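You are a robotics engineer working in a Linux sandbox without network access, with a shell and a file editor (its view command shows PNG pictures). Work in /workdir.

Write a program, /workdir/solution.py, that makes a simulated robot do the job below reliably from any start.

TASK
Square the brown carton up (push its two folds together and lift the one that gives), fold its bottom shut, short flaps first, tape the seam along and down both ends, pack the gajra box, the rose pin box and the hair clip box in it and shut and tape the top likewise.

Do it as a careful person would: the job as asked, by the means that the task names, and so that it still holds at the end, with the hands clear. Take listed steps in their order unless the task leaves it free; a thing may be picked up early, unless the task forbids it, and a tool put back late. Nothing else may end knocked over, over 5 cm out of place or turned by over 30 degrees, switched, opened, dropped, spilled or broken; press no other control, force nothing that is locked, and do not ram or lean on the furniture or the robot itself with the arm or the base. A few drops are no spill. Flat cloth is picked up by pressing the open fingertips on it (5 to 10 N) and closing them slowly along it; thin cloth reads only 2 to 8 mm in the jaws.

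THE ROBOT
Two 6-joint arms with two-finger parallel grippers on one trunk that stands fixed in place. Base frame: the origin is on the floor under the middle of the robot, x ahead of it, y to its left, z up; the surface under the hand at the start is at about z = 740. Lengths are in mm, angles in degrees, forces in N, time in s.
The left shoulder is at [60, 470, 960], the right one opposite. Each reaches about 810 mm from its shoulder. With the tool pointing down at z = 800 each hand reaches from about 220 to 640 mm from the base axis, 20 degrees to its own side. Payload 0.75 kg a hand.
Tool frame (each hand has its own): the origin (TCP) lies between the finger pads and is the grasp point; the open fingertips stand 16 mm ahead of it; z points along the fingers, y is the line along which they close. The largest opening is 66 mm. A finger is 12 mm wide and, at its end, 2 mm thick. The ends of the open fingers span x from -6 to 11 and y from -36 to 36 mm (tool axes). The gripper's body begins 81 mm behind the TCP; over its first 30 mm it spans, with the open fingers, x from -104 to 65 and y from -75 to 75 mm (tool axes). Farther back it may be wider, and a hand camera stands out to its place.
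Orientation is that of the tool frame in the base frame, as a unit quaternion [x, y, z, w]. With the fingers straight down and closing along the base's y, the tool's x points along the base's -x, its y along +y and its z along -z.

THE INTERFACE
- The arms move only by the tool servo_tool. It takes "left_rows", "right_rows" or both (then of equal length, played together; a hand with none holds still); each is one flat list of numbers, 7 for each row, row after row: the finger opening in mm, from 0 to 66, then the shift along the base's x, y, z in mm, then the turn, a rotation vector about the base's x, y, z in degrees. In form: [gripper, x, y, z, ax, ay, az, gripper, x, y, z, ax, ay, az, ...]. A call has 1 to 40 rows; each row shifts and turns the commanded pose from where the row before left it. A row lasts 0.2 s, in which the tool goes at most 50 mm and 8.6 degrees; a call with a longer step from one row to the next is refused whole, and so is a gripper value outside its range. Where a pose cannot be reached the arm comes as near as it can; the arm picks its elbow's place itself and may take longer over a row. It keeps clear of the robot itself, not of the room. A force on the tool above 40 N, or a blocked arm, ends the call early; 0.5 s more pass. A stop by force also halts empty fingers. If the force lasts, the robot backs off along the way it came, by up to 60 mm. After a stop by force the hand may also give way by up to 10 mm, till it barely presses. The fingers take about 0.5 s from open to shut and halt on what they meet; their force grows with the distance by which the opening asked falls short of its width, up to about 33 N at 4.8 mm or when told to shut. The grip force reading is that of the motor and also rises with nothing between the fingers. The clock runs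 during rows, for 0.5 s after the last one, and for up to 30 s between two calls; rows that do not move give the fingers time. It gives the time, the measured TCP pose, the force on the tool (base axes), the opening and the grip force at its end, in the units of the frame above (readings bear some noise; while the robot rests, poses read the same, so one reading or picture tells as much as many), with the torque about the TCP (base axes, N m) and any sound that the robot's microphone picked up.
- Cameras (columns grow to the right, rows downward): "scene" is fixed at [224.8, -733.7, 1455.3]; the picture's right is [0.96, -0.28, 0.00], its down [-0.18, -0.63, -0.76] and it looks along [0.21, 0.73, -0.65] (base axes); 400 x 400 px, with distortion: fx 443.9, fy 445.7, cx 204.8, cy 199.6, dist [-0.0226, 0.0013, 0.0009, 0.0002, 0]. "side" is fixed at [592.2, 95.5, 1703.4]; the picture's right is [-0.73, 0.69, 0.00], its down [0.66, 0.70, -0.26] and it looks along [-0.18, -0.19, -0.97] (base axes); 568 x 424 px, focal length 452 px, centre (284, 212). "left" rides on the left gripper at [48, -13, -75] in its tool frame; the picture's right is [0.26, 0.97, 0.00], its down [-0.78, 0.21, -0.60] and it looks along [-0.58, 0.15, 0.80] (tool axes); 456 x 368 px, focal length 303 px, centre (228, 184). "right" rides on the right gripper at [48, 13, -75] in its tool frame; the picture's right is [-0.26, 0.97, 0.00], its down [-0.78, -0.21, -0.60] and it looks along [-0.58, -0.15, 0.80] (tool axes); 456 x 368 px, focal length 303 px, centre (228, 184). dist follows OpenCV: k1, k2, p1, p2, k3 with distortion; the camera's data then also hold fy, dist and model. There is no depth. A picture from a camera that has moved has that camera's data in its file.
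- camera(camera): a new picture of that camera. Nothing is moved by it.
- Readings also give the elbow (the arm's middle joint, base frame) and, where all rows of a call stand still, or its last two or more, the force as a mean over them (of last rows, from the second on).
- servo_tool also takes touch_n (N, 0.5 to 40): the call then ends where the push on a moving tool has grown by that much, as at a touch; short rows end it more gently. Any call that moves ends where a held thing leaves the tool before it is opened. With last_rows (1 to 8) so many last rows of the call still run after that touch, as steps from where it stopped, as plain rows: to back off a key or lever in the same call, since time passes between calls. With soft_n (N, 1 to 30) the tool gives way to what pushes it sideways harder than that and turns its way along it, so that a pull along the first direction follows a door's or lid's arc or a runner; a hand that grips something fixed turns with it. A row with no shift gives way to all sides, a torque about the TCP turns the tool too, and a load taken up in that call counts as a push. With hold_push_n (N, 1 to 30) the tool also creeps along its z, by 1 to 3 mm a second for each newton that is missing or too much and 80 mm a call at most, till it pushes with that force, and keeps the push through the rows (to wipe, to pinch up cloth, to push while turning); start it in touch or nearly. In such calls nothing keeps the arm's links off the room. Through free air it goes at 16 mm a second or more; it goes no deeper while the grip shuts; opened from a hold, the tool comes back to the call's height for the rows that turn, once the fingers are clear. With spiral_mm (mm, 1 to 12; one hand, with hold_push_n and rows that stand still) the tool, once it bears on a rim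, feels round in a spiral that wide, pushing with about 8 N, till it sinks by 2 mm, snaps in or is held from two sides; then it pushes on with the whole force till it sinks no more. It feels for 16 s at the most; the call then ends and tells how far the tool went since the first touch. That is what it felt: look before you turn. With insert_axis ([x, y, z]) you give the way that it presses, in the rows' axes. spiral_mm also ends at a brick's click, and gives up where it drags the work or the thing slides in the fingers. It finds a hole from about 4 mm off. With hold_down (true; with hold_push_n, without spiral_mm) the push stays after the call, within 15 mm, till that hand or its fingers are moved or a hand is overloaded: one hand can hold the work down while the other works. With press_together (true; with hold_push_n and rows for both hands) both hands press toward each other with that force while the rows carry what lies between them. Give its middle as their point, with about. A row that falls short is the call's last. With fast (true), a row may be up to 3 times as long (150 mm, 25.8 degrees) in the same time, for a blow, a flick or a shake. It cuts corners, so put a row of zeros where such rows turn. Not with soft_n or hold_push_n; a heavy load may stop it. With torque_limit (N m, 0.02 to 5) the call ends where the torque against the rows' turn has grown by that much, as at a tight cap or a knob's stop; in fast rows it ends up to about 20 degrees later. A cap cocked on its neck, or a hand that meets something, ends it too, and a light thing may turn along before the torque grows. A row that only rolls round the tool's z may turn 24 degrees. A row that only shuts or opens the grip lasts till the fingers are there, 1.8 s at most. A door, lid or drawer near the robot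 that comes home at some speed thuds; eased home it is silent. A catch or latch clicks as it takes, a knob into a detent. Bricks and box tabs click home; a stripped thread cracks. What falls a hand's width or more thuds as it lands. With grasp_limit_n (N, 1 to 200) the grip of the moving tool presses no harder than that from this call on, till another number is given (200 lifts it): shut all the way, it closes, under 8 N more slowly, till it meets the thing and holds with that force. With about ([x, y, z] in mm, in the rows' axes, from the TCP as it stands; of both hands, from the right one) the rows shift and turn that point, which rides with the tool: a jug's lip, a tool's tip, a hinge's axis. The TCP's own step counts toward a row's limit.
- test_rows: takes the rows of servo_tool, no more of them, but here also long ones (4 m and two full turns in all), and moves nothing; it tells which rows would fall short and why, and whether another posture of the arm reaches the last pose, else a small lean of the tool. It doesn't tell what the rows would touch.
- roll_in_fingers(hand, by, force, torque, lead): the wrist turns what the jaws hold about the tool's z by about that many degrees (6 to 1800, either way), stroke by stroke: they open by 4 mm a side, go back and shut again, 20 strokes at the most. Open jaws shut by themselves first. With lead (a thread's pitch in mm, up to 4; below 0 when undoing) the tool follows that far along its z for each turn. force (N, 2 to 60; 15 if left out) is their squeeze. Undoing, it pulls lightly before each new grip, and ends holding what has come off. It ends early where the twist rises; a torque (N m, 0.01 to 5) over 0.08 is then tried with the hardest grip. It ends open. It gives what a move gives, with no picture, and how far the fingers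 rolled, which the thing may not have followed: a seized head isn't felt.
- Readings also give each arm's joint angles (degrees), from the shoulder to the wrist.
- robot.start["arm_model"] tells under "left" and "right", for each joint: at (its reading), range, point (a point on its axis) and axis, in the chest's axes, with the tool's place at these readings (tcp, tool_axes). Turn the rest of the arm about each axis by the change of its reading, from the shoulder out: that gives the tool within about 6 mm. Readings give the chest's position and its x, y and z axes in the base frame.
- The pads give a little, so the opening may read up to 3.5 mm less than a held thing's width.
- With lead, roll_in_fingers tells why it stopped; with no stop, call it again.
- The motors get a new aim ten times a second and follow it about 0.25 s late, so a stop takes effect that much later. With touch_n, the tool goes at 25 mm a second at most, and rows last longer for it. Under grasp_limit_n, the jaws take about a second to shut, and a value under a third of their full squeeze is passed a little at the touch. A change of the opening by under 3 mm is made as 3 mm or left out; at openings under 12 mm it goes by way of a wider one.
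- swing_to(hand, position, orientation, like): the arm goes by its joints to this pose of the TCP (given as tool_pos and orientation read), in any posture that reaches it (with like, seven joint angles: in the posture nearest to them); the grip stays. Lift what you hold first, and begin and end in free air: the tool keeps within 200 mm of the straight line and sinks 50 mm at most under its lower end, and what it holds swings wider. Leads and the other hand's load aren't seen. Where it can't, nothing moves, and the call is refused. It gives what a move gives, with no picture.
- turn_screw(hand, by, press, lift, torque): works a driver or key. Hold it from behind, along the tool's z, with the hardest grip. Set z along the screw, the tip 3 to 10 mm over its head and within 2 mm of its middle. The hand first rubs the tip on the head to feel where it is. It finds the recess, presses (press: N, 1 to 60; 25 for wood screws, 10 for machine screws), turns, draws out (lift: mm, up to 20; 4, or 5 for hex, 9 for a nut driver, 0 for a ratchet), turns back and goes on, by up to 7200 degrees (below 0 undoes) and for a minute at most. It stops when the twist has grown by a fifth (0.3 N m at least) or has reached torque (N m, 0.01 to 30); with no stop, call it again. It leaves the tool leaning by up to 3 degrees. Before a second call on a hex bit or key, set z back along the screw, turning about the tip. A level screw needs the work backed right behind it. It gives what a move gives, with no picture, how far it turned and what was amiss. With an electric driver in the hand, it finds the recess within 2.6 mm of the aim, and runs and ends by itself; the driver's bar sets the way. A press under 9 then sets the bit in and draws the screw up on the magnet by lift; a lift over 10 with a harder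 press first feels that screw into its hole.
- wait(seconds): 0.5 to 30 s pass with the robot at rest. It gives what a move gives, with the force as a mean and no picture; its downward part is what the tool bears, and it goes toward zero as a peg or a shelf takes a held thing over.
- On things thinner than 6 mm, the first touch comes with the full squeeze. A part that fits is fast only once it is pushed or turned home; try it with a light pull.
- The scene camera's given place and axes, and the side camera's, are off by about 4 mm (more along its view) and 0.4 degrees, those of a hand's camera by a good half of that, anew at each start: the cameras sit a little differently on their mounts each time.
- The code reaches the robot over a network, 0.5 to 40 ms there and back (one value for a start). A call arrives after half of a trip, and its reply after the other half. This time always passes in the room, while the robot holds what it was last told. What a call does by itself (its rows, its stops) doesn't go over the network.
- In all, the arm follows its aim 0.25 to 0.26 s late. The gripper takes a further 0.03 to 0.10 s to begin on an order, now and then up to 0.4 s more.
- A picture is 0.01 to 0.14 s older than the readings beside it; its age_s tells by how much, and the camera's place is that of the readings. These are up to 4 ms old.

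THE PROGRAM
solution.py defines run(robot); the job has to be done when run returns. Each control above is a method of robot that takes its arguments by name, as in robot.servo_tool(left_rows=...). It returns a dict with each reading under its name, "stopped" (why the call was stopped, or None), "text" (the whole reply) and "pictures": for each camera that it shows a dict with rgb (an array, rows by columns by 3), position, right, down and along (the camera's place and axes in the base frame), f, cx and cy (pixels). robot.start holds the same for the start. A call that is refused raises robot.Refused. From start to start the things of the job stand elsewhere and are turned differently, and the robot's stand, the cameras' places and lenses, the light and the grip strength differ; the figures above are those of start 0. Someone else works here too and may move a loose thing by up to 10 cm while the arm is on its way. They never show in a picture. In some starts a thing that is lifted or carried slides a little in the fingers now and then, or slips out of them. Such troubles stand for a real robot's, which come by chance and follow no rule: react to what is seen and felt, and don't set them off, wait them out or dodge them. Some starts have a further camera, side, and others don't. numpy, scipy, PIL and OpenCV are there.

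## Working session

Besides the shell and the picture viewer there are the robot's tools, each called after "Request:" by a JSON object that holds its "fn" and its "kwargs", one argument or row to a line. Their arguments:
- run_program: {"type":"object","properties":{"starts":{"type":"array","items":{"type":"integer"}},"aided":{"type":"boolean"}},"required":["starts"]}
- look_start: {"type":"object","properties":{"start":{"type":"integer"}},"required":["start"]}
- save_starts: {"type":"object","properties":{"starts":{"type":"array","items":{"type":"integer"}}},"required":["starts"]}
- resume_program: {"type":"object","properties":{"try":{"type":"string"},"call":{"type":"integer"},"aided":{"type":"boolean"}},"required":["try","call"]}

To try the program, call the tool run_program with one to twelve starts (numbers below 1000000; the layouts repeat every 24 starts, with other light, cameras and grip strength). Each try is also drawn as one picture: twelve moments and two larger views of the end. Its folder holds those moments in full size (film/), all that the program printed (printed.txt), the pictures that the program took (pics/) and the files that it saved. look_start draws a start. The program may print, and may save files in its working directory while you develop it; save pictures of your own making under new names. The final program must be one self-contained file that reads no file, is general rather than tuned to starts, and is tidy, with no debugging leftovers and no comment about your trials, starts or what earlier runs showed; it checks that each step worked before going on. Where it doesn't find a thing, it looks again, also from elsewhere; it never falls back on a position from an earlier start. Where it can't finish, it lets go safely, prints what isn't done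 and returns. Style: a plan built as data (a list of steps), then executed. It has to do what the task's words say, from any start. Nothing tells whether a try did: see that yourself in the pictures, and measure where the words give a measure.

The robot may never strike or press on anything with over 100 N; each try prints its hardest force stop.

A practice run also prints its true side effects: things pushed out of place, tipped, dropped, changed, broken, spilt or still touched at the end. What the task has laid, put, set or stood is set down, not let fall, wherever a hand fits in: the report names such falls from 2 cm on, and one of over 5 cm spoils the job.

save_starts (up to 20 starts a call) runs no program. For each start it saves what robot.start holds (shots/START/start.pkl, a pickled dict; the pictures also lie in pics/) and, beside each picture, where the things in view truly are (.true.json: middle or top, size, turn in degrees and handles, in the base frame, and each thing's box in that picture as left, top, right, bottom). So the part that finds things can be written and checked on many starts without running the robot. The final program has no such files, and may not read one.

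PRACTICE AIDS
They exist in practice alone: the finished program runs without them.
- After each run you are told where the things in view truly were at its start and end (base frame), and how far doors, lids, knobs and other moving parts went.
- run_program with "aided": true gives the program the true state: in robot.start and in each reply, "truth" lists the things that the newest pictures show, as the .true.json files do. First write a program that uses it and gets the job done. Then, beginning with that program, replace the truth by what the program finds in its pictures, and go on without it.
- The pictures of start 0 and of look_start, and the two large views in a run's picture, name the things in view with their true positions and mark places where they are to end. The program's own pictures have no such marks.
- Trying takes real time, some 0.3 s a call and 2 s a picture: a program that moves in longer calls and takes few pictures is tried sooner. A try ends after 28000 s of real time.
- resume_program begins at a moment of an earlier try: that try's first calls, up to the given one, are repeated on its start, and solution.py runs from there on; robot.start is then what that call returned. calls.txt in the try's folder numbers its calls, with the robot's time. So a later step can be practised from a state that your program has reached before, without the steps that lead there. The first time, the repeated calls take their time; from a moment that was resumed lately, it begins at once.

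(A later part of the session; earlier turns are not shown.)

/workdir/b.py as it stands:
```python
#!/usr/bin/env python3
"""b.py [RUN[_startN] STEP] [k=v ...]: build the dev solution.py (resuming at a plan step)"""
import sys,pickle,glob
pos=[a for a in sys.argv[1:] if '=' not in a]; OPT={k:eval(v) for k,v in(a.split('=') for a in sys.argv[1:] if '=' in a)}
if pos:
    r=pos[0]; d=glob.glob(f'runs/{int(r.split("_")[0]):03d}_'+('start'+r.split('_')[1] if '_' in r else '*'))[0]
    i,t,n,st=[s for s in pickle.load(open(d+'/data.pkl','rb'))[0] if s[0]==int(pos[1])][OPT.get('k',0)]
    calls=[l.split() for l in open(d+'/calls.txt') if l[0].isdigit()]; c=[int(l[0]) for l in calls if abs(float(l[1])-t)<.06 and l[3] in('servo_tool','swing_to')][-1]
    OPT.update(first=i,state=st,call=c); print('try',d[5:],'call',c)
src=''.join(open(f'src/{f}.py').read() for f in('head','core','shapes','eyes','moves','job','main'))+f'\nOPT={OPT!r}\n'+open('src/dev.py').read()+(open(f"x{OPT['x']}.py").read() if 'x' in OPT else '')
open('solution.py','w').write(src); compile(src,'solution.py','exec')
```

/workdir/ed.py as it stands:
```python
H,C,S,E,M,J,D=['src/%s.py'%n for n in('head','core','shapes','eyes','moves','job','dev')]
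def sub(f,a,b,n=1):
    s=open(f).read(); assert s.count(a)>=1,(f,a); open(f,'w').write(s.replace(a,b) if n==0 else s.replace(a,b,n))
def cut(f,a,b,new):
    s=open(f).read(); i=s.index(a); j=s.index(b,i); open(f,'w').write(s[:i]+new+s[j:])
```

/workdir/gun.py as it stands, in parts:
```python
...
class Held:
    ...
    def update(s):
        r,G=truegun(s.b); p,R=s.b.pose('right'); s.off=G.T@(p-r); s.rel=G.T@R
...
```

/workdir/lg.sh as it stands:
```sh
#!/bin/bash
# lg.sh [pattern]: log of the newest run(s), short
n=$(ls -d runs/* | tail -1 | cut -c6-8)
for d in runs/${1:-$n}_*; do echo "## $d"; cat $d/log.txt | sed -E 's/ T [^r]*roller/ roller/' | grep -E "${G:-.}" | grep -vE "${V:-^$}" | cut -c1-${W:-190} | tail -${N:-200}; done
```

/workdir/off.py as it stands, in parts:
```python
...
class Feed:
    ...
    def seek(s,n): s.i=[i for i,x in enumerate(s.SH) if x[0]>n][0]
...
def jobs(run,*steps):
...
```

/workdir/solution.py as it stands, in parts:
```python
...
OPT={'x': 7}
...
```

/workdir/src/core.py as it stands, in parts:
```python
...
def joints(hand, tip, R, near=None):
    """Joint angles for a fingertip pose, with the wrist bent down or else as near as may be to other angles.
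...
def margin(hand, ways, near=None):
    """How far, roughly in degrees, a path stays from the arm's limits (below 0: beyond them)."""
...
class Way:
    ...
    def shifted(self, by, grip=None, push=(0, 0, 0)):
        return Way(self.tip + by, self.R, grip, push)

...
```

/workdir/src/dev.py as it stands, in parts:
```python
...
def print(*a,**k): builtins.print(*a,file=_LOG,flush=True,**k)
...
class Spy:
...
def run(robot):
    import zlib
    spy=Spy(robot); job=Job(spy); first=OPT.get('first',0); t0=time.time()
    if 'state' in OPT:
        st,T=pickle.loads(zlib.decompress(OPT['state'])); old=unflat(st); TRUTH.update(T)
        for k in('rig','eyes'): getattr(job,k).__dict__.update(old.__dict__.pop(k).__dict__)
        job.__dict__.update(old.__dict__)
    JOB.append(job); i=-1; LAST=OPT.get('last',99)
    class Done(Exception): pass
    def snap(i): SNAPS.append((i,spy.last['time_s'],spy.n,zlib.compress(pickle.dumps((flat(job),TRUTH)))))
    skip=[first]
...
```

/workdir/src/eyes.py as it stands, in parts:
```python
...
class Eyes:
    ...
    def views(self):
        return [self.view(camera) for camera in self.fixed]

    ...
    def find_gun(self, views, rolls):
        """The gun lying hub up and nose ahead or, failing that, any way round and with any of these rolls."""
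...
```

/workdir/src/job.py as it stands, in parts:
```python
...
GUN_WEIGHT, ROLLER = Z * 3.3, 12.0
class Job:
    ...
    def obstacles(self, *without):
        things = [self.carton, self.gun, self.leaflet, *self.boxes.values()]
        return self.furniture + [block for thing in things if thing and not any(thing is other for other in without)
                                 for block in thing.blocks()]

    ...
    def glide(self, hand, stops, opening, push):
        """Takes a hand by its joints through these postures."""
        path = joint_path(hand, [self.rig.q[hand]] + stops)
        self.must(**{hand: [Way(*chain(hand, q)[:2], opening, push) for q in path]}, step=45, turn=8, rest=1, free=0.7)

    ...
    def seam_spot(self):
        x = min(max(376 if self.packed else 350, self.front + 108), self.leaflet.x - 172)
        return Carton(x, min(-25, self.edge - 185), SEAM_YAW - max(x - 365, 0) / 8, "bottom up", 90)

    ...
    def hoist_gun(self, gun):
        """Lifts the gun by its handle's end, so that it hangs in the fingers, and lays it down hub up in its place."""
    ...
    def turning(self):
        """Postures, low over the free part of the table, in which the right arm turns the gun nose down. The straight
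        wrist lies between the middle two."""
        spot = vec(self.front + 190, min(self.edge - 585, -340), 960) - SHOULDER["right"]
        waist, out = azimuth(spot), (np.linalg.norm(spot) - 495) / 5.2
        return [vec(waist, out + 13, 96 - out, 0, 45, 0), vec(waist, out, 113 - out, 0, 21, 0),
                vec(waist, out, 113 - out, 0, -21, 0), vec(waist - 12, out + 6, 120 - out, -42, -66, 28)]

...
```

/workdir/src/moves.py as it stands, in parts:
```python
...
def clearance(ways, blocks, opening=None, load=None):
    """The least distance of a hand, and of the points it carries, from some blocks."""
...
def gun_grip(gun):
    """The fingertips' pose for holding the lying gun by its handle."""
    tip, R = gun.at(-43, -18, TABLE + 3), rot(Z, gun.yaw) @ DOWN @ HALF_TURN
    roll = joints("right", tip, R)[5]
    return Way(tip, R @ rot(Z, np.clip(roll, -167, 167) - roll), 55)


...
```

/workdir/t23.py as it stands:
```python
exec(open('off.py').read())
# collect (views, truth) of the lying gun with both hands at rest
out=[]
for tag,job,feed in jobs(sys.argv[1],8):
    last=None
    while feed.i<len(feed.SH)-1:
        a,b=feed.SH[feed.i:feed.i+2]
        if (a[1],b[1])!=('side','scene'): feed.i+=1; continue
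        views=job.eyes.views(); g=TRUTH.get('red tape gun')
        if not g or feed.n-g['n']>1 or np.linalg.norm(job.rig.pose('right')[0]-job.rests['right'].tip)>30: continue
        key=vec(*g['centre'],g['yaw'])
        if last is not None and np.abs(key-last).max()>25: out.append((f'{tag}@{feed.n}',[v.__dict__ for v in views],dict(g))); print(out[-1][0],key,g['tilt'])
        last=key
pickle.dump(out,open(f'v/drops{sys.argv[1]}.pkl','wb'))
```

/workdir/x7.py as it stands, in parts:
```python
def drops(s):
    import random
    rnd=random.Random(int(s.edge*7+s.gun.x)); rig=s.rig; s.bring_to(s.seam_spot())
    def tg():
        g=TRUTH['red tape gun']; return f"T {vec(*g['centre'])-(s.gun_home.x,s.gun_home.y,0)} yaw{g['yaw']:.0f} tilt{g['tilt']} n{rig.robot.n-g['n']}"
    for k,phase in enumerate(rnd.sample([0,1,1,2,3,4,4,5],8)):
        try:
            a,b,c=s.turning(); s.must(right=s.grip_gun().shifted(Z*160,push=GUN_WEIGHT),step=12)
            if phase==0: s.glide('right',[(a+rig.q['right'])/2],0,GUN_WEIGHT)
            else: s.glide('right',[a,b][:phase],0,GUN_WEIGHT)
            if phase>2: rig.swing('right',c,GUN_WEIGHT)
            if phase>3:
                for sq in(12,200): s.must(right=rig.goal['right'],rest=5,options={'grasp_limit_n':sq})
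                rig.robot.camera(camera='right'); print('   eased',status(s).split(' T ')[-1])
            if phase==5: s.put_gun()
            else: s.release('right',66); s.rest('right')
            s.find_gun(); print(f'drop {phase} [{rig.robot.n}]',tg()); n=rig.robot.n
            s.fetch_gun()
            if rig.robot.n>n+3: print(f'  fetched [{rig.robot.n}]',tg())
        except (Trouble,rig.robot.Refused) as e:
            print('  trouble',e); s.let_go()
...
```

Request:
{"fn": "run_program", "kwargs": {
  "starts": [21,22,23,1,2,17],
  "aided": true
}}

```text
start 21: the program ran to its end; ended at 345 s after 131 calls; force stops 0; side effects: none; picture: runs/109_start21/film.png
truly, at the start (base frame, mm): brown carton middle [434.0, -39.0, 742.0], turned -90.0 degrees; gajra box middle [314.0, 191.0, 758.0], turned 104.0 degrees; brown carton inside top [394.0, -38.0, 813.0], turned -90.0 degrees; rose pin box middle [456.0, 182.0, 755.0], turned -82.0 degrees; hair clip box middle [554.0, 157.0, 757.0], turned -74.0 degrees; brown carton back bottom flap middle [352.0, -178.0, 751.0], turned to 0.0 degrees (shut 90.0, open 0.0); brown carton front bottom flap middle [353.0, -38.0, 742.0], turned to 0.0 degrees (shut 90.0, open 0.0); brown carton left bottom flap middle [357.0, -8.0, 748.0], turned to 0.0 degrees (shut 90.0, open 0.0); brown carton right bottom flap middle [355.0, -208.0, 744.0], turned to -0.0 degrees (shut 90.0, open 0.0); brown carton back wall middle [433.0, -178.0, 751.0], turned to 178.0 degrees (shut 90.0, open 0.0); brown carton left wall middle [434.0, -8.0, 748.0], turned to 2.0 degrees (shut 90.0, open 0.0); brown carton right wall middle [433.0, -209.0, 744.0], turned to 2.0 degrees (shut 90.0, open 0.0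); brown carton left top flap middle [511.0, -9.0, 748.0], turned to 0.0 degrees (shut 90.0, open 0.0); brown carton front top flap middle [515.0, -39.0, 742.0], turned to 0.0 degrees (shut 90.0, open 0.0); brown carton back top flap middle [514.0, -179.0, 751.0], turned to 0.0 degrees (shut 90.0, open 0.0); brown carton right top flap middle [510.0, -209.0, 744.0], turned to -0.0 degrees (shut 90.0, open 0.0)
truly, at the end (base frame, mm): brown carton middle [341.0, -92.0, 856.0], turned -18.0 degrees; gajra box middle [326.0, 240.0, 758.0], turned 180.0 degrees; brown carton inside top [364.0, -24.0, 896.0], turned -18.0 degrees; rose pin box middle [460.0, 240.0, 755.0], turned 179.0 degrees; hair clip box middle [554.0, 157.0, 757.0], turned -74.0 degrees; brown carton front bottom flap middle [341.0, -93.0, 938.0], turned to 0.0 degrees (shut 90.0, open 0.0); brown carton back bottom flap middle [391.0, 42.0, 938.0], turned to -0.1 degrees (shut 90.0, open 0.0); red tape gun middle [516.0, -435.0, 769.0], turned 0.0 degrees; brown carton right bottom flap middle [463.0, -57.0, 934.0], turned to -0.0 degrees (shut 90.0, open 0.0); brown carton left bottom flap middle [270.0, 7.0, 934.0], turned to 0.4 degrees (shut 90.0, open 0.0); brown carton back wall middle [391.0, 42.0, 856.0], turned to 91.9 degrees (shut 90.0, open 0.0); brown carton front top flap middle [341.0, -92.0, 775.0], turned to 0.3 degrees (shut 90.0, open 0.0); brown carton right wall middle [463.0, -57.0, 856.0], turned to 88.1 degrees (shut 90.0, open 0.0); silk kerchief middle [463.0, -641.0, 765.0], its own corners [[355.0, -660.0, 804.0], [375.0, -545.0, 740.0], [603.0, -679.0, 741.0], [513.0, -765.0, 776.0]], 27% lying open; brown carton left wall middle [269.0, 7.0, 856.0], turned to 88.1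 degrees (shut 90.0, open 0.0)
truly, parts that move: brown carton back bottom flap turns from 90 (shut) to 0 (open) degrees: 0 at the start, -0.6 to 0 on the way, -0.1 at the end; brown carton front bottom flap turns from 90 (shut) to 0 (open) degrees: 0 at the start, 0 to 0 on the way, 0 at the end; brown carton left bottom flap turns from 90 (shut) to 0 (open) degrees: 0 at the start, 0 to 0.4 on the way, 0.4 at the end; brown carton right bottom flap turns from 90 (shut) to 0 (open) degrees: -0 at the start, -0 to -0 on the way, -0 at the end; brown carton back wall turns from 90 (shut) to 0 (open) degrees: 178 at the start, 45 to 178 on the way, 91.9 at the end; brown carton left wall turns from 90 (shut) to 0 (open) degrees: 2 at the start, 2 to 135 on the way, 88.1 at the end; brown carton right wall turns from 90 (shut) to 0 (open) degrees: 2 at the start, 2 to 135 on the way, 88.1 at the end; brown carton left top flap turns from 90 (shut) to 0 (open) degrees: 0 at the start, 0 to 0 on the way, 0 at the end

start 22: the program ran to its end; ended at 384 s after 144 calls; force stops 0; side effects: none; picture: runs/109_start22/film.png
truly, at the start (base frame, mm): brown carton middle [465.0, -119.0, 742.0], turned -105.0 degrees; gajra box middle [305.0, 95.0, 758.0], turned -77.0 degrees; brown carton inside top [427.0, -109.0, 813.0], turned -105.0 degrees; rose pin box middle [610.0, 108.0, 755.0], turned -94.0 degrees; hair clip box middle [431.0, 88.0, 757.0], turned 60.0 degrees; brown carton left bottom flap middle [398.0, -70.0, 748.0], turned to 0.0 degrees (shut 90.0, open 0.0); brown carton back bottom flap middle [350.0, -233.0, 751.0], turned to 0.0 degrees (shut 90.0, open 0.0); brown carton right bottom flap middle [346.0, -263.0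, 744.0], turned to -0.0 degrees (shut 90.0, open 0.0); brown carton front bottom flap middle [387.0, -98.0, 742.0], turned to 0.0 degrees (shut 90.0, open 0.0); brown carton left wall middle [473.0, -90.0, 748.0], turned to 2.0 degrees (shut 90.0, open 0.0); brown carton back wall middle [429.0, -254.0, 751.0], turned to 178.0 degrees (shut 90.0, open 0.0); brown carton right wall middle [421.0, -284.0, 744.0], turned to 2.0 degrees (shut 90.0, open 0.0); brown carton left top flap middle [548.0, -110.0, 748.0], turned to 0.0 degrees (shut 90.0, open 0.0); brown carton back top flap middle [508.0, -275.0, 751.0], turned to 0.0 degrees (shut 90.0, open 0.0); brown carton right top flap middle [496.0, -303.0, 744.0], turned to -0.0 degrees (shut 90.0, open 0.0); brown carton front top flap middle [544.0, -140.0, 742.0], turned to 0.0 degrees (shut 90.0, open 0.0)
truly, at the end (base frame, mm): brown carton middle [322.0, -95.0, 856.0], turned -18.0 degrees; gajra box middle [281.0, 191.0, 758.0], turned 0.0 degrees; brown carton inside top [345.0, -26.0, 896.0], turned -18.0 degrees; rose pin box middle [610.0, 108.0, 755.0], turned -94.0 degrees; hair clip box middle [411.0, 190.0, 757.0], turned 0.0 degrees; silk kerchief middle [413.0, -691.0, 765.0], its own corners [[305.0, -710.0, 804.0], [325.0, -595.0, 740.0], [553.0, -729.0, 741.0], [463.0, -815.0, 776.0]], 27% lying open; red tape gun middle [411.0, -492.0, 769.0], turned 8.0 degrees; brown carton back bottom flap middle [372.0, 41.0, 938.0], turned to -0.4 degrees (shut 90.0, open 0.0); brown carton left bottom flap middle [251.0, 5.0, 934.0], turned to 0.4 degrees (shut 90.0, open 0.0); brown carton back wall middle [372.0, 40.0, 856.0], turned to 92.2 degrees (shut 90.0, open 0.0); brown carton left wall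 middle [250.0, 5.0, 856.0], turned to 87.8 degrees (shut 90.0, open 0.0)
truly, parts that move: brown carton left bottom flap turns from 90 (shut) to 0 (open) degrees: 0 at the start, 0 to 0.4 on the way, 0.4 at the end; brown carton back bottom flap turns from 90 (shut) to 0 (open) degrees: 0 at the start, -0.4 to 0 on the way, -0.4 at the end; brown carton right bottom flap turns from 90 (shut) to 0 (open) degrees: -0 at the start, -0 to -0 on the way, -0 at the end; brown carton front bottom flap turns from 90 (shut) to 0 (open) degrees: 0 at the start, -0.3 to 0.2 on the way, 0.1 at the end; brown carton left wall turns from 90 (shut) to 0 (open) degrees: 2 at the start, 2 to 135 on the way, 87.8 at the end; brown carton back wall turns from 90 (shut) to 0 (open) degrees: 178 at the start, 45 to 178 on the way, 92.2 at the end; brown carton right wall turns from 90 (shut) to 0 (open) degrees: 2 at the start, 2 to 135 on the way, 87.8 at the end; brown carton left top flap turns from 90 (shut) to 0 (open) degrees: 0 at the start, 0 to 0 on the way, 0 at the end

start 23: the program ran to its end; ended at 347 s after 126 calls; force stops 0; side effects: none; picture: runs/109_start23/film.png
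truly, at the start (base frame, mm): brown carton middle [468.0, -66.0, 742.0], turned -102.0 degrees; gajra box middle [343.0, 144.0, 758.0], turned 130.0 degrees; brown carton inside top [430.0, -57.0, 813.0], turned -102.0 degrees; rose pin box middle [463.0, 199.0, 755.0], turned -84.0 degrees; hair clip box middle [646.0, 166.0, 757.0], turned 138.0 degrees; brown carton back bottom flap middle [359.0, -185.0, 751.0], turned to 0.0 degrees (shut 90.0, open 0.0); brown carton back wall middle [439.0, -203.0, 751.0], turned to 178.0 degrees (shut 90.0, open 0.0); brown carton right bottom flap middle [357.0, -216.0, 744.0], turned to -0.0 degrees (shut 90.0, open 0.0); brown carton right wall middle [432.0, -232.0, 744.0], turned to 2.0 degrees (shut 90.0, open 0.0); brown carton front bottom flap middle [389.0, -49.0, 742.0], turned to 0.0 degrees (shut 90.0, open 0.0); brown carton left bottom flap middle [399.0, -20.0, 748.0], turned to 0.0 degrees (shut 90.0, open 0.0); brown carton left wall middle [475.0, -36.0, 748.0], turned to 2.0 degrees (shut 90.0, open 0.0); brown carton back top flap middle [518.0, -220.0, 751.0], turned to 0.0 degrees (shut 90.0, open 0.0); brown carton right top flap middle [508.0, -248.0, 744.0], turned to -0.0 degrees (shut 90.0, open 0.0); brown carton front top flap middle [548.0, -83.0, 742.0], turned to 0.0 degrees (shut 90.0, open 0.0); brown carton left top flap middle [550.0, -53.0, 748.0], turned to 0.0 degrees (shut 90.0, open 0.0)
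truly, at the end (base frame, mm): brown carton middle [345.0, -94.0, 856.0], turned -19.0 degrees; gajra box middle [334.0, 241.0, 758.0], turned -180.0 degrees; brown carton inside top [368.0, -26.0, 896.0], turned -19.0 degrees; rose pin box middle [463.0, 199.0, 755.0], turned -84.0 degrees; hair clip box middle [646.0, 166.0, 757.0], turned 138.0 degrees; silk kerchief middle [463.0, -641.0, 765.0], its own corners [[355.0, -660.0, 804.0], [375.0, -545.0, 740.0], [603.0, -679.0, 741.0], [513.0, -765.0, 776.0]], 27% lying open; brown carton back bottom flap middle [396.0, 41.0, 938.0], turned to -0.1 degrees (shut 90.0, open 0.0); brown carton left bottom flap middle [274.0, 6.0, 934.0], turned to 0.7 degrees (shut 90.0, open 0.0); red tape gun middle [447.0, -449.0, 769.0], turned -1.0 degrees; brown carton back wall middle [396.0, 40.0, 856.0], turned to 91.9 degrees (shut 90.0, open 0.0); brown carton left wall middle [274.0, 6.0, 856.0], turned to 88.1 degrees (shut 90.0, open 0.0)
truly, parts that move: brown carton back bottom flap turns from 90 (shut) to 0 (open) degrees: 0 at the start, -0.9 to 0 on the way, -0.1 at the end; brown carton back wall turns from 90 (shut) to 0 (open) degrees: 178 at the start, 45 to 178 on the way, 91.9 at the end; brown carton right bottom flap turns from 90 (shut) to 0 (open) degrees: -0 at the start, -0 to -0 on the way, -0 at the end; brown carton right wall turns from 90 (shut) to 0 (open) degrees: 2 at the start, 2 to 135 on the way, 88.1 at the end; brown carton front bottom flap turns from 90 (shut) to 0 (open) degrees: 0 at the start, -0.3 to 0.3 on the way, -0.3 at the end; brown carton left bottom flap turns from 90 (shut) to 0 (open) degrees: 0 at the start, 0 to 0.7 on the way, 0.7 at the end; brown carton left wall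 turns from 90 (shut) to 0 (open) degrees: 2 at the start, 2 to 135 on the way, 88.1 at the end; brown carton back top flap turns from 90 (shut) to 0 (open) degrees: 0 at the start, -0.1 to 0.3 on the way, 0.3 at the end

start 1: the program ran to its end; ended at 361 s after 134 calls; force stops 0; side effects: none; picture: runs/109_start1/film.png
truly, at the start (base frame, mm): brown carton middle [399.0, -132.0, 742.0], turned -96.0 degrees; gajra box middle [331.0, 94.0, 758.0], turned -87.0 degrees; brown carton inside top [360.0, -128.0, 813.0], turned -96.0 degrees; rose pin box middle [476.0, 47.0, 755.0], turned -46.0 degrees; hair clip box middle [611.0, 98.0, 757.0], turned 100.0 degrees; brown carton back wall middle [385.0, -271.0, 751.0], turned to 178.0 degrees (shut 90.0, open 0.0); brown carton back bottom flap middle [304.0, -263.0, 751.0], turned to 0.0 degrees (shut 90.0, open 0.0); brown carton right bottom flap middle [305.0, -293.0, 744.0], turned to -0.0 degrees (shut 90.0, open 0.0); brown carton front bottom flap middle [318.0, -124.0, 742.0], turned to 0.0 degrees (shut 90.0, open 0.0); brown carton left wall middle [402.0, -102.0, 748.0], turned to 2.0 degrees (shut 90.0, open 0.0); brown carton left bottom flap middle [325.0, -94.0, 748.0], turned to 0.0 degrees (shut 90.0, open 0.0); brown carton back top flap middle [466.0, -279.0, 751.0], turned to 0.0 degrees (shut 90.0, open 0.0); brown carton front top flap middle [480.0, -140.0, 742.0], turned to 0.0 degrees (shut 90.0, open 0.0); brown carton left top flap middle [479.0, -110.0, 748.0], turned to 0.0 degrees (shut 90.0, open 0.0); red tape gun middle [471.0, -481.0, 769.0], turned 2.0 degrees; carton leaflet middle [741.0, -231.0, 873.0], turned -89.0 degrees
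truly, at the end (base frame, mm): brown carton middle [342.0, -92.0, 856.0], turned -17.0 degrees; gajra box middle [329.0, 144.0, 758.0], turned 179.0 degrees; brown carton inside top [363.0, -24.0, 896.0], turned -17.0 degrees; rose pin box middle [474.0, 144.0, 755.0], turned 0.0 degrees; hair clip box middle [611.0, 98.0, 757.0], turned 100.0 degrees; red tape gun middle [471.0, -481.0, 769.0], turned 2.0 degrees; brown carton back bottom flap middle [388.0, 44.0, 938.0], turned to 0.1 degrees (shut 90.0, open 0.0); silk kerchief middle [463.0, -741.0, 765.0], its own corners [[355.0, -760.0, 804.0], [375.0, -645.0, 740.0], [603.0, -779.0, 741.0], [513.0, -865.0, 776.0]], 27% lying open; brown carton left bottom flap middle [268.0, 6.0, 934.0], turned to 0.3 degrees (shut 90.0, open 0.0); brown carton back wall middle [388.0, 44.0, 856.0], turned to 91.6 degrees (shut 90.0, open 0.0); brown carton left wall middle [268.0, 6.0, 856.0], turned to 88.4 degrees (shut 90.0, open 0.0)
truly, parts that move: brown carton back wall turns from 90 (shut) to 0 (open) degrees: 178 at the start, 45 to 178 on the way, 91.6 at the end; brown carton back bottom flap turns from 90 (shut) to 0 (open) degrees: 0 at the start, -1 to 0.1 on the way, 0.1 at the end; brown carton right bottom flap turns from 90 (shut) to 0 (open) degrees: -0 at the start, -0 to -0 on the way, -0 at the end; brown carton front bottom flap turns from 90 (shut) to 0 (open) degrees: 0 at the start, 0 to 0.2 on the way, 0 at the end; brown carton left wall turns from 90 (shut) to 0 (open) degrees: 2 at the start, 2 to 135 on the way, 88.4 at the end; brown carton left bottom flap turns from 90 (shut) to 0 (open) degrees: 0 at the start, 0 to 0.3 on the way, 0.3 at the end; brown carton back top flap turns from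 90 (shut) to 0 (open) degrees: 0 at the start, -0.6 to 0.8 on the way, 0.7 at the end; brown carton front top flap turns from 90 (shut) to 0 (open) degrees: 0 at the start, -0.3 to 1.4 on the way, 0.3 at the end

start 2: the program ran to its end; ended at 386 s after 139 calls; force stops 0; side effects: none; picture: runs/109_start2/film.png
truly, at the start (base frame, mm): brown carton middle [415.0, -110.0, 742.0], turned -98.0 degrees; gajra box middle [347.0, 162.0, 758.0], turned -63.0 degrees; brown carton inside top [376.0, -105.0, 813.0], turned -98.0 degrees; rose pin box middle [447.0, 85.0, 755.0], turned 90.0 degrees; hair clip box middle [583.0, 137.0, 757.0], turned 79.0 degrees; brown carton left bottom flap middle [342.0, -69.0, 748.0], turned to 0.0 degrees (shut 90.0, open 0.0); brown carton front bottom flap middle [334.0, -99.0, 742.0], turned to 0.0 degrees (shut 90.0, open 0.0); brown carton back bottom flap middle [314.0, -237.0, 751.0], turned to 0.0 degrees (shut 90.0, open 0.0); brown carton left wall middle [419.0, -80.0, 748.0], turned to 2.0 degrees (shut 90.0, open 0.0); brown carton back wall middle [395.0, -249.0, 751.0], turned to 178.0 degrees (shut 90.0, open 0.0); brown carton left top flap middle [496.0, -91.0, 748.0], turned to 0.0 degrees (shut 90.0, open 0.0); brown carton front top flap middle [495.0, -122.0, 742.0], turned to 0.0 degrees (shut 90.0, open 0.0); brown carton back top flap middle [475.0, -260.0, 751.0], turned to 0.0 degrees (shut 90.0, open 0.0); red tape gun middle [427.0, -432.0, 769.0], turned 4.0 degrees; carton leaflet middle [724.0, -231.0, 873.0], turned -96.0 degrees
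truly, at the end (base frame, mm): brown carton middle [338.0, -91.0, 856.0], turned -18.0 degrees; gajra box middle [326.0, 242.0, 758.0], turned 1.0 degrees; brown carton inside top [360.0, -23.0, 896.0], turned -18.0 degrees; rose pin box middle [465.0, 244.0, 755.0], turned 1.0 degrees; hair clip box middle [583.0, 137.0, 757.0], turned 79.0 degrees; red tape gun middle [427.0, -432.0, 769.0], turned 4.0 degrees; silk kerchief middle [463.0, -641.0, 765.0], its own corners [[355.0, -660.0, 804.0], [375.0, -545.0, 740.0], [603.0, -679.0, 741.0], [513.0, -765.0, 776.0]], 27% lying open; brown carton front bottom flap middle [338.0, -91.0, 938.0], turned to 0.1 degrees (shut 90.0, open 0.0)
truly, parts that move: brown carton left bottom flap turns from 90 (shut) to 0 (open) degrees: 0 at the start, 0 to 0.4 on the way, 0.4 at the end; brown carton front bottom flap turns from 90 (shut) to 0 (open) degrees: 0 at the start, 0 to 0.3 on the way, 0.1 at the end; brown carton back bottom flap turns from 90 (shut) to 0 (open) degrees: 0 at the start, -0.3 to 0 on the way, -0.3 at the end; brown carton left wall turns from 90 (shut) to 0 (open) degrees: 2 at the start, 2 to 135 on the way, 88 at the end; brown carton back wall turns from 90 (shut) to 0 (open) degrees: 178 at the start, 45 to 178 on the way, 92 at the end; brown carton left top flap turns from 90 (shut) to 0 (open) degrees: 0 at the start, 0 to 0 on the way, 0 at the end; brown carton front top flap turns from 90 (shut) to 0 (open) degrees: 0 at the start, 0 to 1.9 on the way, 0.9 at the end; brown carton back top flap turns from 90 (shut) to 0 (open) degrees: 0 at the start, 0 to 0.9 on the way, 0.8 at the end

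start 17: the program ran to its end; ended at 366 s after 134 calls; force stops 0; side effects: none; picture: runs/109_start17/film.png
truly, at the start (base frame, mm): brown carton middle [424.0, -127.0, 742.0], turned -61.0 degrees; gajra box middle [380.0, 127.0, 758.0], turned 101.0 degrees; brown carton inside top [389.0, -146.0, 813.0], turned -61.0 degrees; rose pin box middle [528.0, 96.0, 755.0], turned -76.0 degrees; hair clip box middle [674.0, 127.0, 757.0], turned -154.0 degrees; brown carton left bottom flap middle [341.0, -138.0, 748.0], turned to 0.0 degrees (shut 90.0, open 0.0); brown carton front bottom flap middle [353.0, -166.0, 742.0], turned to 0.0 degrees (shut 90.0, open 0.0); brown carton left wall middle [409.0, -100.0, 748.0], turned to 2.0 degrees (shut 90.0, open 0.0); brown carton left top flap middle [477.0, -63.0, 748.0], turned to 0.0 degrees (shut 90.0, open 0.0); brown carton back bottom flap middle [421.0, -288.0, 751.0], turned to 0.0 degrees (shut 90.0, open 0.0); brown carton front top flap middle [495.0, -87.0, 742.0], turned to 0.0 degrees (shut 90.0, open 0.0); brown carton back wall middle [492.0, -249.0, 751.0], turned to 178.0 degrees (shut 90.0, open 0.0); brown carton back top flap middle [563.0, -209.0, 751.0], turned to 0.0 degrees (shut 90.0, open 0.0)
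truly, at the end (base frame, mm): brown carton middle [382.0, -90.0, 856.0], turned -24.0 degrees; gajra box middle [378.0, 189.0, 758.0], turned -1.0 degrees; brown carton inside top [411.0, -25.0, 896.0], turned -24.0 degrees; rose pin box middle [528.0, 96.0, 755.0], turned -76.0 degrees; hair clip box middle [564.0, 212.0, 757.0], turned -140.0 degrees; brown carton left bottom flap middle [321.0, 16.0, 934.0], turned to 0.0 degrees (shut 90.0, open 0.0); brown carton back bottom flap middle [445.0, 39.0, 938.0], turned to -0.3 degrees (shut 90.0, open 0.0); silk kerchief middle [513.0, -691.0, 765.0], its own corners [[405.0, -710.0, 804.0], [425.0, -595.0, 740.0], [653.0, -729.0, 741.0], [563.0, -815.0, 776.0]], 27% lying open; red tape gun middle [483.0, -486.0, 769.0], turned 8.0 degrees; brown carton left wall middle [321.0, 16.0, 856.0], turned to 88.0 degrees (shut 90.0, open 0.0); brown carton back wall middle [445.0, 39.0, 856.0], turned to 92.0 degrees (shut 90.0, open 0.0)
truly, parts that move: brown carton left bottom flap turns from 90 (shut) to 0 (open) degrees: 0 at the start, 0 to 0 on the way, 0 at the end; brown carton front bottom flap turns from 90 (shut) to 0 (open) degrees: 0 at the start, -0.1 to 0.2 on the way, -0.1 at the end; brown carton left wall turns from 90 (shut) to 0 (open) degrees: 2 at the start, 2 to 135 on the way, 88 at the end; brown carton left top flap turns from 90 (shut) to 0 (open) degrees: 0 at the start, 0 to 0 on the way, 0 at the end; brown carton back bottom flap turns from 90 (shut) to 0 (open) degrees: 0 at the start, -0.9 to 0 on the way, -0.3 at the end; brown carton front top flap turns from 90 (shut) to 0 (open) degrees: 0 at the start, 0 to 3.2 on the way, 0.6 at the end; brown carton back wall turns from 90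 (shut) to 0 (open) degrees: 178 at the start, 45 to 178 on the way, 92 at the end; brown carton back top flap turns from 90 (shut) to 0 (open) degrees: 0 at the start, 0 to 0.3 on the way, 0.3 at the end
```

```bash
cd /workdir; V='^== [0-7]|moved\?|table|  box' W=150 ./lg.sh
```

```text
## runs/109_start1
== 8 drops  [331|118] T 366,-161,148 sh89 f0,0,-0,0
!! FAILED ValueError('too many values to unpack (expected 3)') ['run:2160', 'execute:1999', 'f:2148', 'drops:2176']
[361|134] T 365,-24,161 sh88 f0,0,-0,0
real 608s
## runs/109_start17
  gun red t 490,-487,8 err 7,-1,0
== 8 drops  [333|117] T 406,-165,149 sh88 f0,0,-0,-0
!! FAILED ValueError('too many values to unpack (expected 3)') ['run:2160', 'execute:1999', 'f:2148', 'drops:2176']
[366|134] T 414,-26,155 sh88 f0,-0,-0,-0
real 609s
## runs/109_start2
  close left rose pin box None
  carton 384,-130,-88 sh62 f0,0,0,0 err 4,-5,3 T 380,-124,-91 sh64 f-0,-0,0,0
== 8 drops  [358|124] T 369,-164,147 sh88 f0,0,-0,-0
!! FAILED ValueError('too many values to unpack (expected 3)') ['run:2160', 'execute:1999', 'f:2148', 'drops:2176']
[385|139] T 362,-21,161 sh88 f0,0,-0,-0
real 638s
## runs/109_start21
== 8 drops  [316|116] T 366,-166,149 sh88 f0,0,-0,-0
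!! FAILED ValueError('too many values to unpack (expected 3)') ['run:2160', 'execute:1999', 'f:2148', 'drops:2176']
[344|131] T 366,-25,161 sh88 f0,0,-0,-0
real 586s
## runs/109_start22
  close left hair clip box None
== 8 drops  [349|127] T 361,-161,150 sh88 f0,0,-0,-0
!! FAILED ValueError('too many values to unpack (expected 3)') ['run:2160', 'execute:1999', 'f:2148', 'drops:2176']
[384|144] T 347,-28,161 sh88 f0,0,-0,-0
real 634s
## runs/109_start23
  gun red t 452,-454,0 err 5,-5,1
== 8 drops  [312|109] T 358,-161,149 sh88 f1,0,-0,-0
!! FAILED ValueError('too many values to unpack (expected 3)') ['run:2160', 'execute:1999', 'f:2148', 'drops:2176']
[347|126] T 370,-27,161 sh88 f1,-0,-0,-0
real 597s
```

```bash
cd /workdir && python3 - <<'EOF'
from ed import *
sub('x7.py','a,b,c=s.turning()','a,b,c,d=s.turning()')
sub('x7.py',"            if phase>3:\n","            if phase>3:\n                s.glide('right',[d],0,GUN_WEIGHT)\n")
sub('b.py','if pos:\n    r=pos[0];',"OPT['states']={}\nfor r,step in zip(pos[::2],pos[1::2]):\n    pass;")
sub('b.py','int(pos[1])','int(step)')
sub('b.py',"OPT.update(first=i,state=st,call=c)","OPT['states'][t]=dict(first=i+((i>=10)+(i>=26))*(int(r.split('_')[0])<108),state=st,call=c)")
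sub(D,"    spy=Spy(robot); job","    if OPT.get('states'): OPT.update(OPT['states'][min(OPT['states'],key=lambda t:abs(t-robot.start['time_s']))])\n    spy=Spy(robot); job")
EOF
./b.py 109_21 8 109_22 8 109_1 8 x=7
```

```text
try 109_start21 call 116
try 109_start22 call 127
try 109_start1 call 118
```

Request:
{"fn": "resume_program", "kwargs": {
  "try": "109_start21",
  "call": 116,
  "aided": true
}}

```text
start 21: the program ran to its end; ended at 1088 s after 229 calls; force stops 0; side effects: none; picture: runs/110_start21/film.png
truly, at the start (base frame, mm): brown carton middle [434.0, -39.0, 742.0], turned -90.0 degrees; gajra box middle [314.0, 191.0, 758.0], turned 104.0 degrees; brown carton inside top [394.0, -38.0, 813.0], turned -90.0 degrees; rose pin box middle [456.0, 182.0, 755.0], turned -82.0 degrees; hair clip box middle [554.0, 157.0, 757.0], turned -74.0 degrees; brown carton back bottom flap middle [352.0, -178.0, 751.0], turned to 0.0 degrees (shut 90.0, open 0.0); brown carton front bottom flap middle [353.0, -38.0, 742.0], turned to 0.0 degrees (shut 90.0, open 0.0); brown carton left bottom flap middle [357.0, -8.0, 748.0], turned to 0.0 degrees (shut 90.0, open 0.0); brown carton right bottom flap middle [355.0, -208.0, 744.0], turned to -0.0 degrees (shut 90.0, open 0.0); brown carton back wall middle [433.0, -178.0, 751.0], turned to 178.0 degrees (shut 90.0, open 0.0); brown carton left wall middle [434.0, -8.0, 748.0], turned to 2.0 degrees (shut 90.0, open 0.0); brown carton right wall middle [433.0, -209.0, 744.0], turned to 2.0 degrees (shut 90.0, open 0.0); brown carton left top flap middle [511.0, -9.0, 748.0], turned to 0.0 degrees (shut 90.0, open 0.0); brown carton front top flap middle [515.0, -39.0, 742.0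], turned to 0.0 degrees (shut 90.0, open 0.0); brown carton back top flap middle [514.0, -179.0, 751.0], turned to 0.0 degrees (shut 90.0, open 0.0); brown carton right top flap middle [510.0, -209.0, 744.0], turned to -0.0 degrees (shut 90.0, open 0.0)
truly, at the end (base frame, mm): brown carton middle [350.0, -84.0, 856.0], turned -13.0 degrees; gajra box middle [326.0, 240.0, 758.0], turned 180.0 degrees; brown carton inside top [365.0, -14.0, 896.0], turned -13.0 degrees; rose pin box middle [460.0, 240.0, 755.0], turned 179.0 degrees; hair clip box middle [554.0, 157.0, 757.0], turned -74.0 degrees; brown carton front bottom flap middle [350.0, -84.0, 938.0], turned to -0.0 degrees (shut 90.0, open 0.0); brown carton back bottom flap middle [391.0, 53.0, 938.0], turned to -0.1 degrees (shut 90.0, open 0.0); red tape gun middle [502.0, -437.0, 769.0], turned 1.0 degrees; brown carton left bottom flap middle [271.0, 7.0, 934.0], turned to 0.4 degrees (shut 90.0, open 0.0); brown carton back wall middle [391.0, 53.0, 856.0], turned to 94.1 degrees (shut 90.0, open 0.0); brown carton right bottom flap middle [470.0, -38.0, 934.0], turned to -0.0 degrees (shut 90.0, open 0.0); brown carton front top flap middle [350.0, -84.0, 775.0], turned to 0.4 degrees (shut 90.0, open 0.0); silk kerchief middle [463.0, -641.0, 765.0], its own corners [[355.0, -660.0, 803.0], [375.0, -545.0, 740.0], [603.0, -679.0, 741.0], [513.0, -765.0, 776.0]], 27% lying open; brown carton left wall middle [271.0, 7.0, 856.0], turned to 85.9 degrees (shut 90.0, open 0.0); brown carton right wall middle [470.0, -38.0, 856.0], turned to 85.9 degrees (shut 90.0, open 0.0); brown carton back top flap middle [390.0, 53.0, 775.0], turned to 0.6 degrees (shut 90.0, open 0.0)
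truly, parts that move: brown carton back bottom flap turns from 90 (shut) to 0 (open) degrees: 0 at the start, -0.6 to 0 on the way, -0.1 at the end; brown carton front bottom flap turns from 90 (shut) to 0 (open) degrees: 0 at the start, 0 to 0 on the way, -0 at the end; brown carton left bottom flap turns from 90 (shut) to 0 (open) degrees: 0 at the start, 0 to 0.4 on the way, 0.4 at the end; brown carton right bottom flap turns from 90 (shut) to 0 (open) degrees: -0 at the start, -0 to -0 on the way, -0 at the end; brown carton back wall turns from 90 (shut) to 0 (open) degrees: 178 at the start, 45 to 178 on the way, 94.1 at the end; brown carton left wall turns from 90 (shut) to 0 (open) degrees: 2 at the start, 2 to 135 on the way, 85.9 at the end; brown carton right wall turns from 90 (shut) to 0 (open) degrees: 2 at the start, 2 to 135 on the way, 85.9 at the end; brown carton left top flap turns from 90 (shut) to 0 (open) degrees: 0 at the start, 0 to 0 on the way, 0 at the end
```

Request:
{"fn": "resume_program", "kwargs": {
  "try": "109_start22",
  "call": 127,
  "aided": true
}}

```text
start 22: the program ran to its end; ended at 965 s after 193 calls; force stops 0; side effects: none; picture: runs/111_start22/film.png
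truly, at the start (base frame, mm): brown carton middle [465.0, -119.0, 742.0], turned -105.0 degrees; gajra box middle [305.0, 95.0, 758.0], turned -77.0 degrees; brown carton inside top [427.0, -109.0, 813.0], turned -105.0 degrees; rose pin box middle [610.0, 108.0, 755.0], turned -94.0 degrees; hair clip box middle [431.0, 88.0, 757.0], turned 60.0 degrees; brown carton left bottom flap middle [398.0, -70.0, 748.0], turned to 0.0 degrees (shut 90.0, open 0.0); brown carton back bottom flap middle [350.0, -233.0, 751.0], turned to 0.0 degrees (shut 90.0, open 0.0); brown carton right bottom flap middle [346.0, -263.0, 744.0], turned to -0.0 degrees (shut 90.0, open 0.0); brown carton front bottom flap middle [387.0, -98.0, 742.0], turned to 0.0 degrees (shut 90.0, open 0.0); brown carton left wall middle [473.0, -90.0, 748.0], turned to 2.0 degrees (shut 90.0, open 0.0); brown carton back wall middle [429.0, -254.0, 751.0], turned to 178.0 degrees (shut 90.0, open 0.0); brown carton right wall middle [421.0, -284.0, 744.0], turned to 2.0 degrees (shut 90.0, open 0.0); brown carton left top flap middle [548.0, -110.0, 748.0], turned to 0.0 degrees (shut 90.0, open 0.0); brown carton back top flap middle [508.0, -275.0, 751.0], turned to 0.0 degrees (shut 90.0, open 0.0); brown carton right top flap middle [496.0, -303.0, 744.0], turned to -0.0 degrees (shut 90.0, open 0.0); brown carton front top flap middle [544.0, -140.0, 742.0], turned to 0.0 degrees (shut 90.0, open 0.0)
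truly, at the end (base frame, mm): brown carton middle [295.0, -78.0, 856.0], turned -20.0 degrees; gajra box middle [281.0, 191.0, 758.0], turned 0.0 degrees; brown carton inside top [320.0, -11.0, 896.0], turned -20.0 degrees; rose pin box middle [610.0, 108.0, 755.0], turned -94.0 degrees; hair clip box middle [411.0, 190.0, 757.0], turned 0.0 degrees; silk kerchief middle [401.0, -708.0, 764.0], its own corners [[293.0, -744.0, 807.0], [330.0, -593.0, 741.0], [551.0, -701.0, 746.0], [475.0, -831.0, 779.0]], 31% lying open; brown carton back bottom flap middle [359.0, 51.0, 938.0], turned to -0.4 degrees (shut 90.0, open 0.0); red tape gun middle [442.0, -505.0, 769.0], turned 10.0 degrees; brown carton left bottom flap middle [232.0, 22.0, 934.0], turned to 0.4 degrees (shut 90.0, open 0.0); brown carton back wall middle [359.0, 50.0, 856.0], turned to 96.6 degrees (shut 90.0, open 0.0); brown carton left wall middle [232.0, 22.0, 856.0], turned to 83.4 degrees (shut 90.0, open 0.0)
truly, parts that move: brown carton left bottom flap turns from 90 (shut) to 0 (open) degrees: 0 at the start, 0 to 0.4 on the way, 0.4 at the end; brown carton back bottom flap turns from 90 (shut) to 0 (open) degrees: 0 at the start, -0.4 to 0 on the way, -0.4 at the end; brown carton right bottom flap turns from 90 (shut) to 0 (open) degrees: -0 at the start, -0 to 0.5 on the way, 0.5 at the end; brown carton front bottom flap turns from 90 (shut) to 0 (open) degrees: 0 at the start, -0.6 to 0.1 on the way, -0 at the end; brown carton left wall turns from 90 (shut) to 0 (open) degrees: 2 at the start, 2 to 135 on the way, 83.4 at the end; brown carton back wall turns from 90 (shut) to 0 (open) degrees: 178 at the start, 45 to 178 on the way, 96.6 at the end; brown carton right wall turns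 from 90 (shut) to 0 (open) degrees: 2 at the start, 2 to 135 on the way, 83.4 at the end; brown carton left top flap turns from 90 (shut) to 0 (open) degrees: 0 at the start, 0 to 0 on the way, 0 at the end
```

```bash
cd /workdir; for r in 110 111; do V='^== [0-7]|moved\?|table|  box' W=150 ./lg.sh $r; done
```

```text
## runs/110_start21
== 8 drops  [316|118] T 366,-166,149 sh88 f0,0,-0,-0
   eased 367,-26,161 sh88 f0,-0,-0,-0 roller[-170. -186. 58.] lean14 sw14 tw23 rel[-1. -1. 0.] in[-189. 33. -24.]
   HEARD thud
drop 4 [150] T [ 70.  96. 769.] yaw146 tilt0 n0
  fetched [182] T [ 84.  69. 769.] yaw141 tilt0 n0
   margin right [ 647. -377.  743.] [ 9. 63. 30.  0. 87. 48.] -> [ 9. 68. 34.  0. 79. 48.] -1
   margin right [ 647. -377.  903.] [ 9. 68. 34.  0. 79. 48.] -> [  9.  60.  18.   0. 102.  48.] -9
   eased 367,-26,161 sh88 f0,-0,-0,-0 roller[-175. -174. 64.] lean16 sw18 tw23 rel[-1. -5. -0.] in[-188. 33. -26.]
drop 5 [206] T [  3. -15. 769.] yaw-11 tilt0 n0
   HEARD thud
drop 3 [223] T [ 44.  60. 769.] yaw93 tilt0 n0
drop 0 [238] T [ 51. -81. 767.] yaw169 tilt176 n0
  fetched [253] T [-16.  -5. 769.] yaw1 tilt0 n0
drop 1 [266] T [-34.  63. 767.] yaw-152 tilt176 n0
  fetched [281] T [-18.  -4. 769.] yaw1 tilt0 n0
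drop 2 [294] T [-42. 168. 769.] yaw122 tilt0 n0
   eased 370,-16,167 sh86 f0,-0,-0,-0 roller[-160. -191. 67.] lean20 sw20 tw26 rel[-0. -10. -0.] in[-184. 34. -25.]
   HEARD thud
drop 4 [315] T [  9.  73. 769.] yaw138 tilt0 n0
drop 1 [330] T [-41.  70. 767.] yaw-174 tilt176 n0
  fetched [345] T [-17.  -3. 769.] yaw1 tilt0 n0
== END [1088|345] T 370,-16,167 sh86 f0,-0,-0,-0
real 1414s
## runs/111_start22
== 8 drops  [349|129] T 361,-161,150 sh88 f0,0,-0,-0
  gun red t 473,-486,232 err 2,-6,2
drop 2 [157] T [ 56.  14. 767.] yaw-130 tilt176 n0
  gun red t 473,-486,232 err 2,-6,2
  fetched [172] T [ 29. -13. 769.] yaw9 tilt0 n0
drop 1 [186] T [-29. 163. 769.] yaw-147 tilt0 n0
   eased 346,-26,161 sh88 f0,-0,-0,-0 roller[-144. -209. 63.] lean13 sw14 tw25 rel[-1. -1. 1.] in[-181. 34. -25.]
drop 5 [212] T [ -5.  -1. 769.] yaw8 tilt0 n0
   eased 346,-26,161 sh88 f0,-0,-0,-0 roller[-140. -210. 62.] lean12 sw14 tw24 rel[-0. -0. 1.] in[-182. 34. -25.]
   HEARD thud
drop 4 [233] T [ 90. 202. 769.] yaw123 tilt0 n3
drop 1 [248] T [ 11. 160. 769.] yaw-165 tilt0 n0
   HEARD thud
drop 0 [263] T [-25. 264. 769.] yaw-114 tilt0 n3
  trouble the right hand cannot get at the fallen gun
   eased 327,-14,159 sh83 f0,-0,0,-0 roller[-193. -154. 87.] lean23 sw33 tw16 rel[-0. -22. 1.] in[-179. 35. -25.]
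   HEARD thud
drop 4 [288] T [ 58. 129. 769.] yaw105 tilt0 n3
   HEARD thud
drop 3 [305] T [-52.   1. 767.] yaw134 tilt174 n0
  fetched [320] T [ 27. -11. 769.] yaw10 tilt0 n0
== END [965|320] T 327,-14,159 sh83 f0,-0,0,-0
real 1000s
```

```bash
cd /workdir; sed -n '/^15[0-9] /,/^16[2] /p' runs/110_start21/calls.txt | cut -c1-220 | head -14; python3 t23.py 110 | head -3; cat > t27.py <<'EOF'
exec(open('off.py').read())
for tag,job,feed in jobs('110',8):
    feed.seek(148); v=job.eyes.views(); print(feed.file)
    job.carton=job.seam_spot(); job.gun_home=job.gun; g=job.find_gun(v); print(g,job.leaflet)
    w=gun_grip(g); print(margin('right',[w]),margin('right',[w.shifted(Z*160)]),clearance([w],job.obstacles(g)[1:]))
    def go(h,way,*a): print(way.tip,way.R[:,2].round(2).tolist(),joints(h,way.tip,way.R)); raise SystemExit
    job.go=go; job.hoist_gun(g)
EOF
python3 t27.py
```

```text
150 380.6 s camera
151 395.4 s camera
152 395.4 s camera
153 416.9 s servo_tool
154 420.0 s servo_tool
155 422.5 s servo_tool
156 424.3 s servo_tool
157 426.1 s servo_tool
158 432.6 s servo_tool
159 432.6 s camera
160 432.7 s camera
161 453.3 s servo_tool
162 456.4 s servo_tool
110_21/8@150 [ 589. -338.  769.  146.] 0
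110_21/8@206 [ 522. -449.  769.  -11.] 0
110_21/8@223 [ 563. -374.  769.   93.] 0
/workdir/runs/110_start21/pics/179_scene.png
Gun(x=np.float64(587.8108891324554), y=np.float64(-338.0717967697245), yaw=np.float64(145.5), roll=0) Leaflet(x=np.float64(624.0), y=np.float64(-60.0), yaw=0)
3.6412957669388106 -5.229632714031027 19.517498792182536
[ 660. -366.  797.] [0.58, -0.4, -0.71] [ 22.  48.  76. -58.  44. -84.]
```

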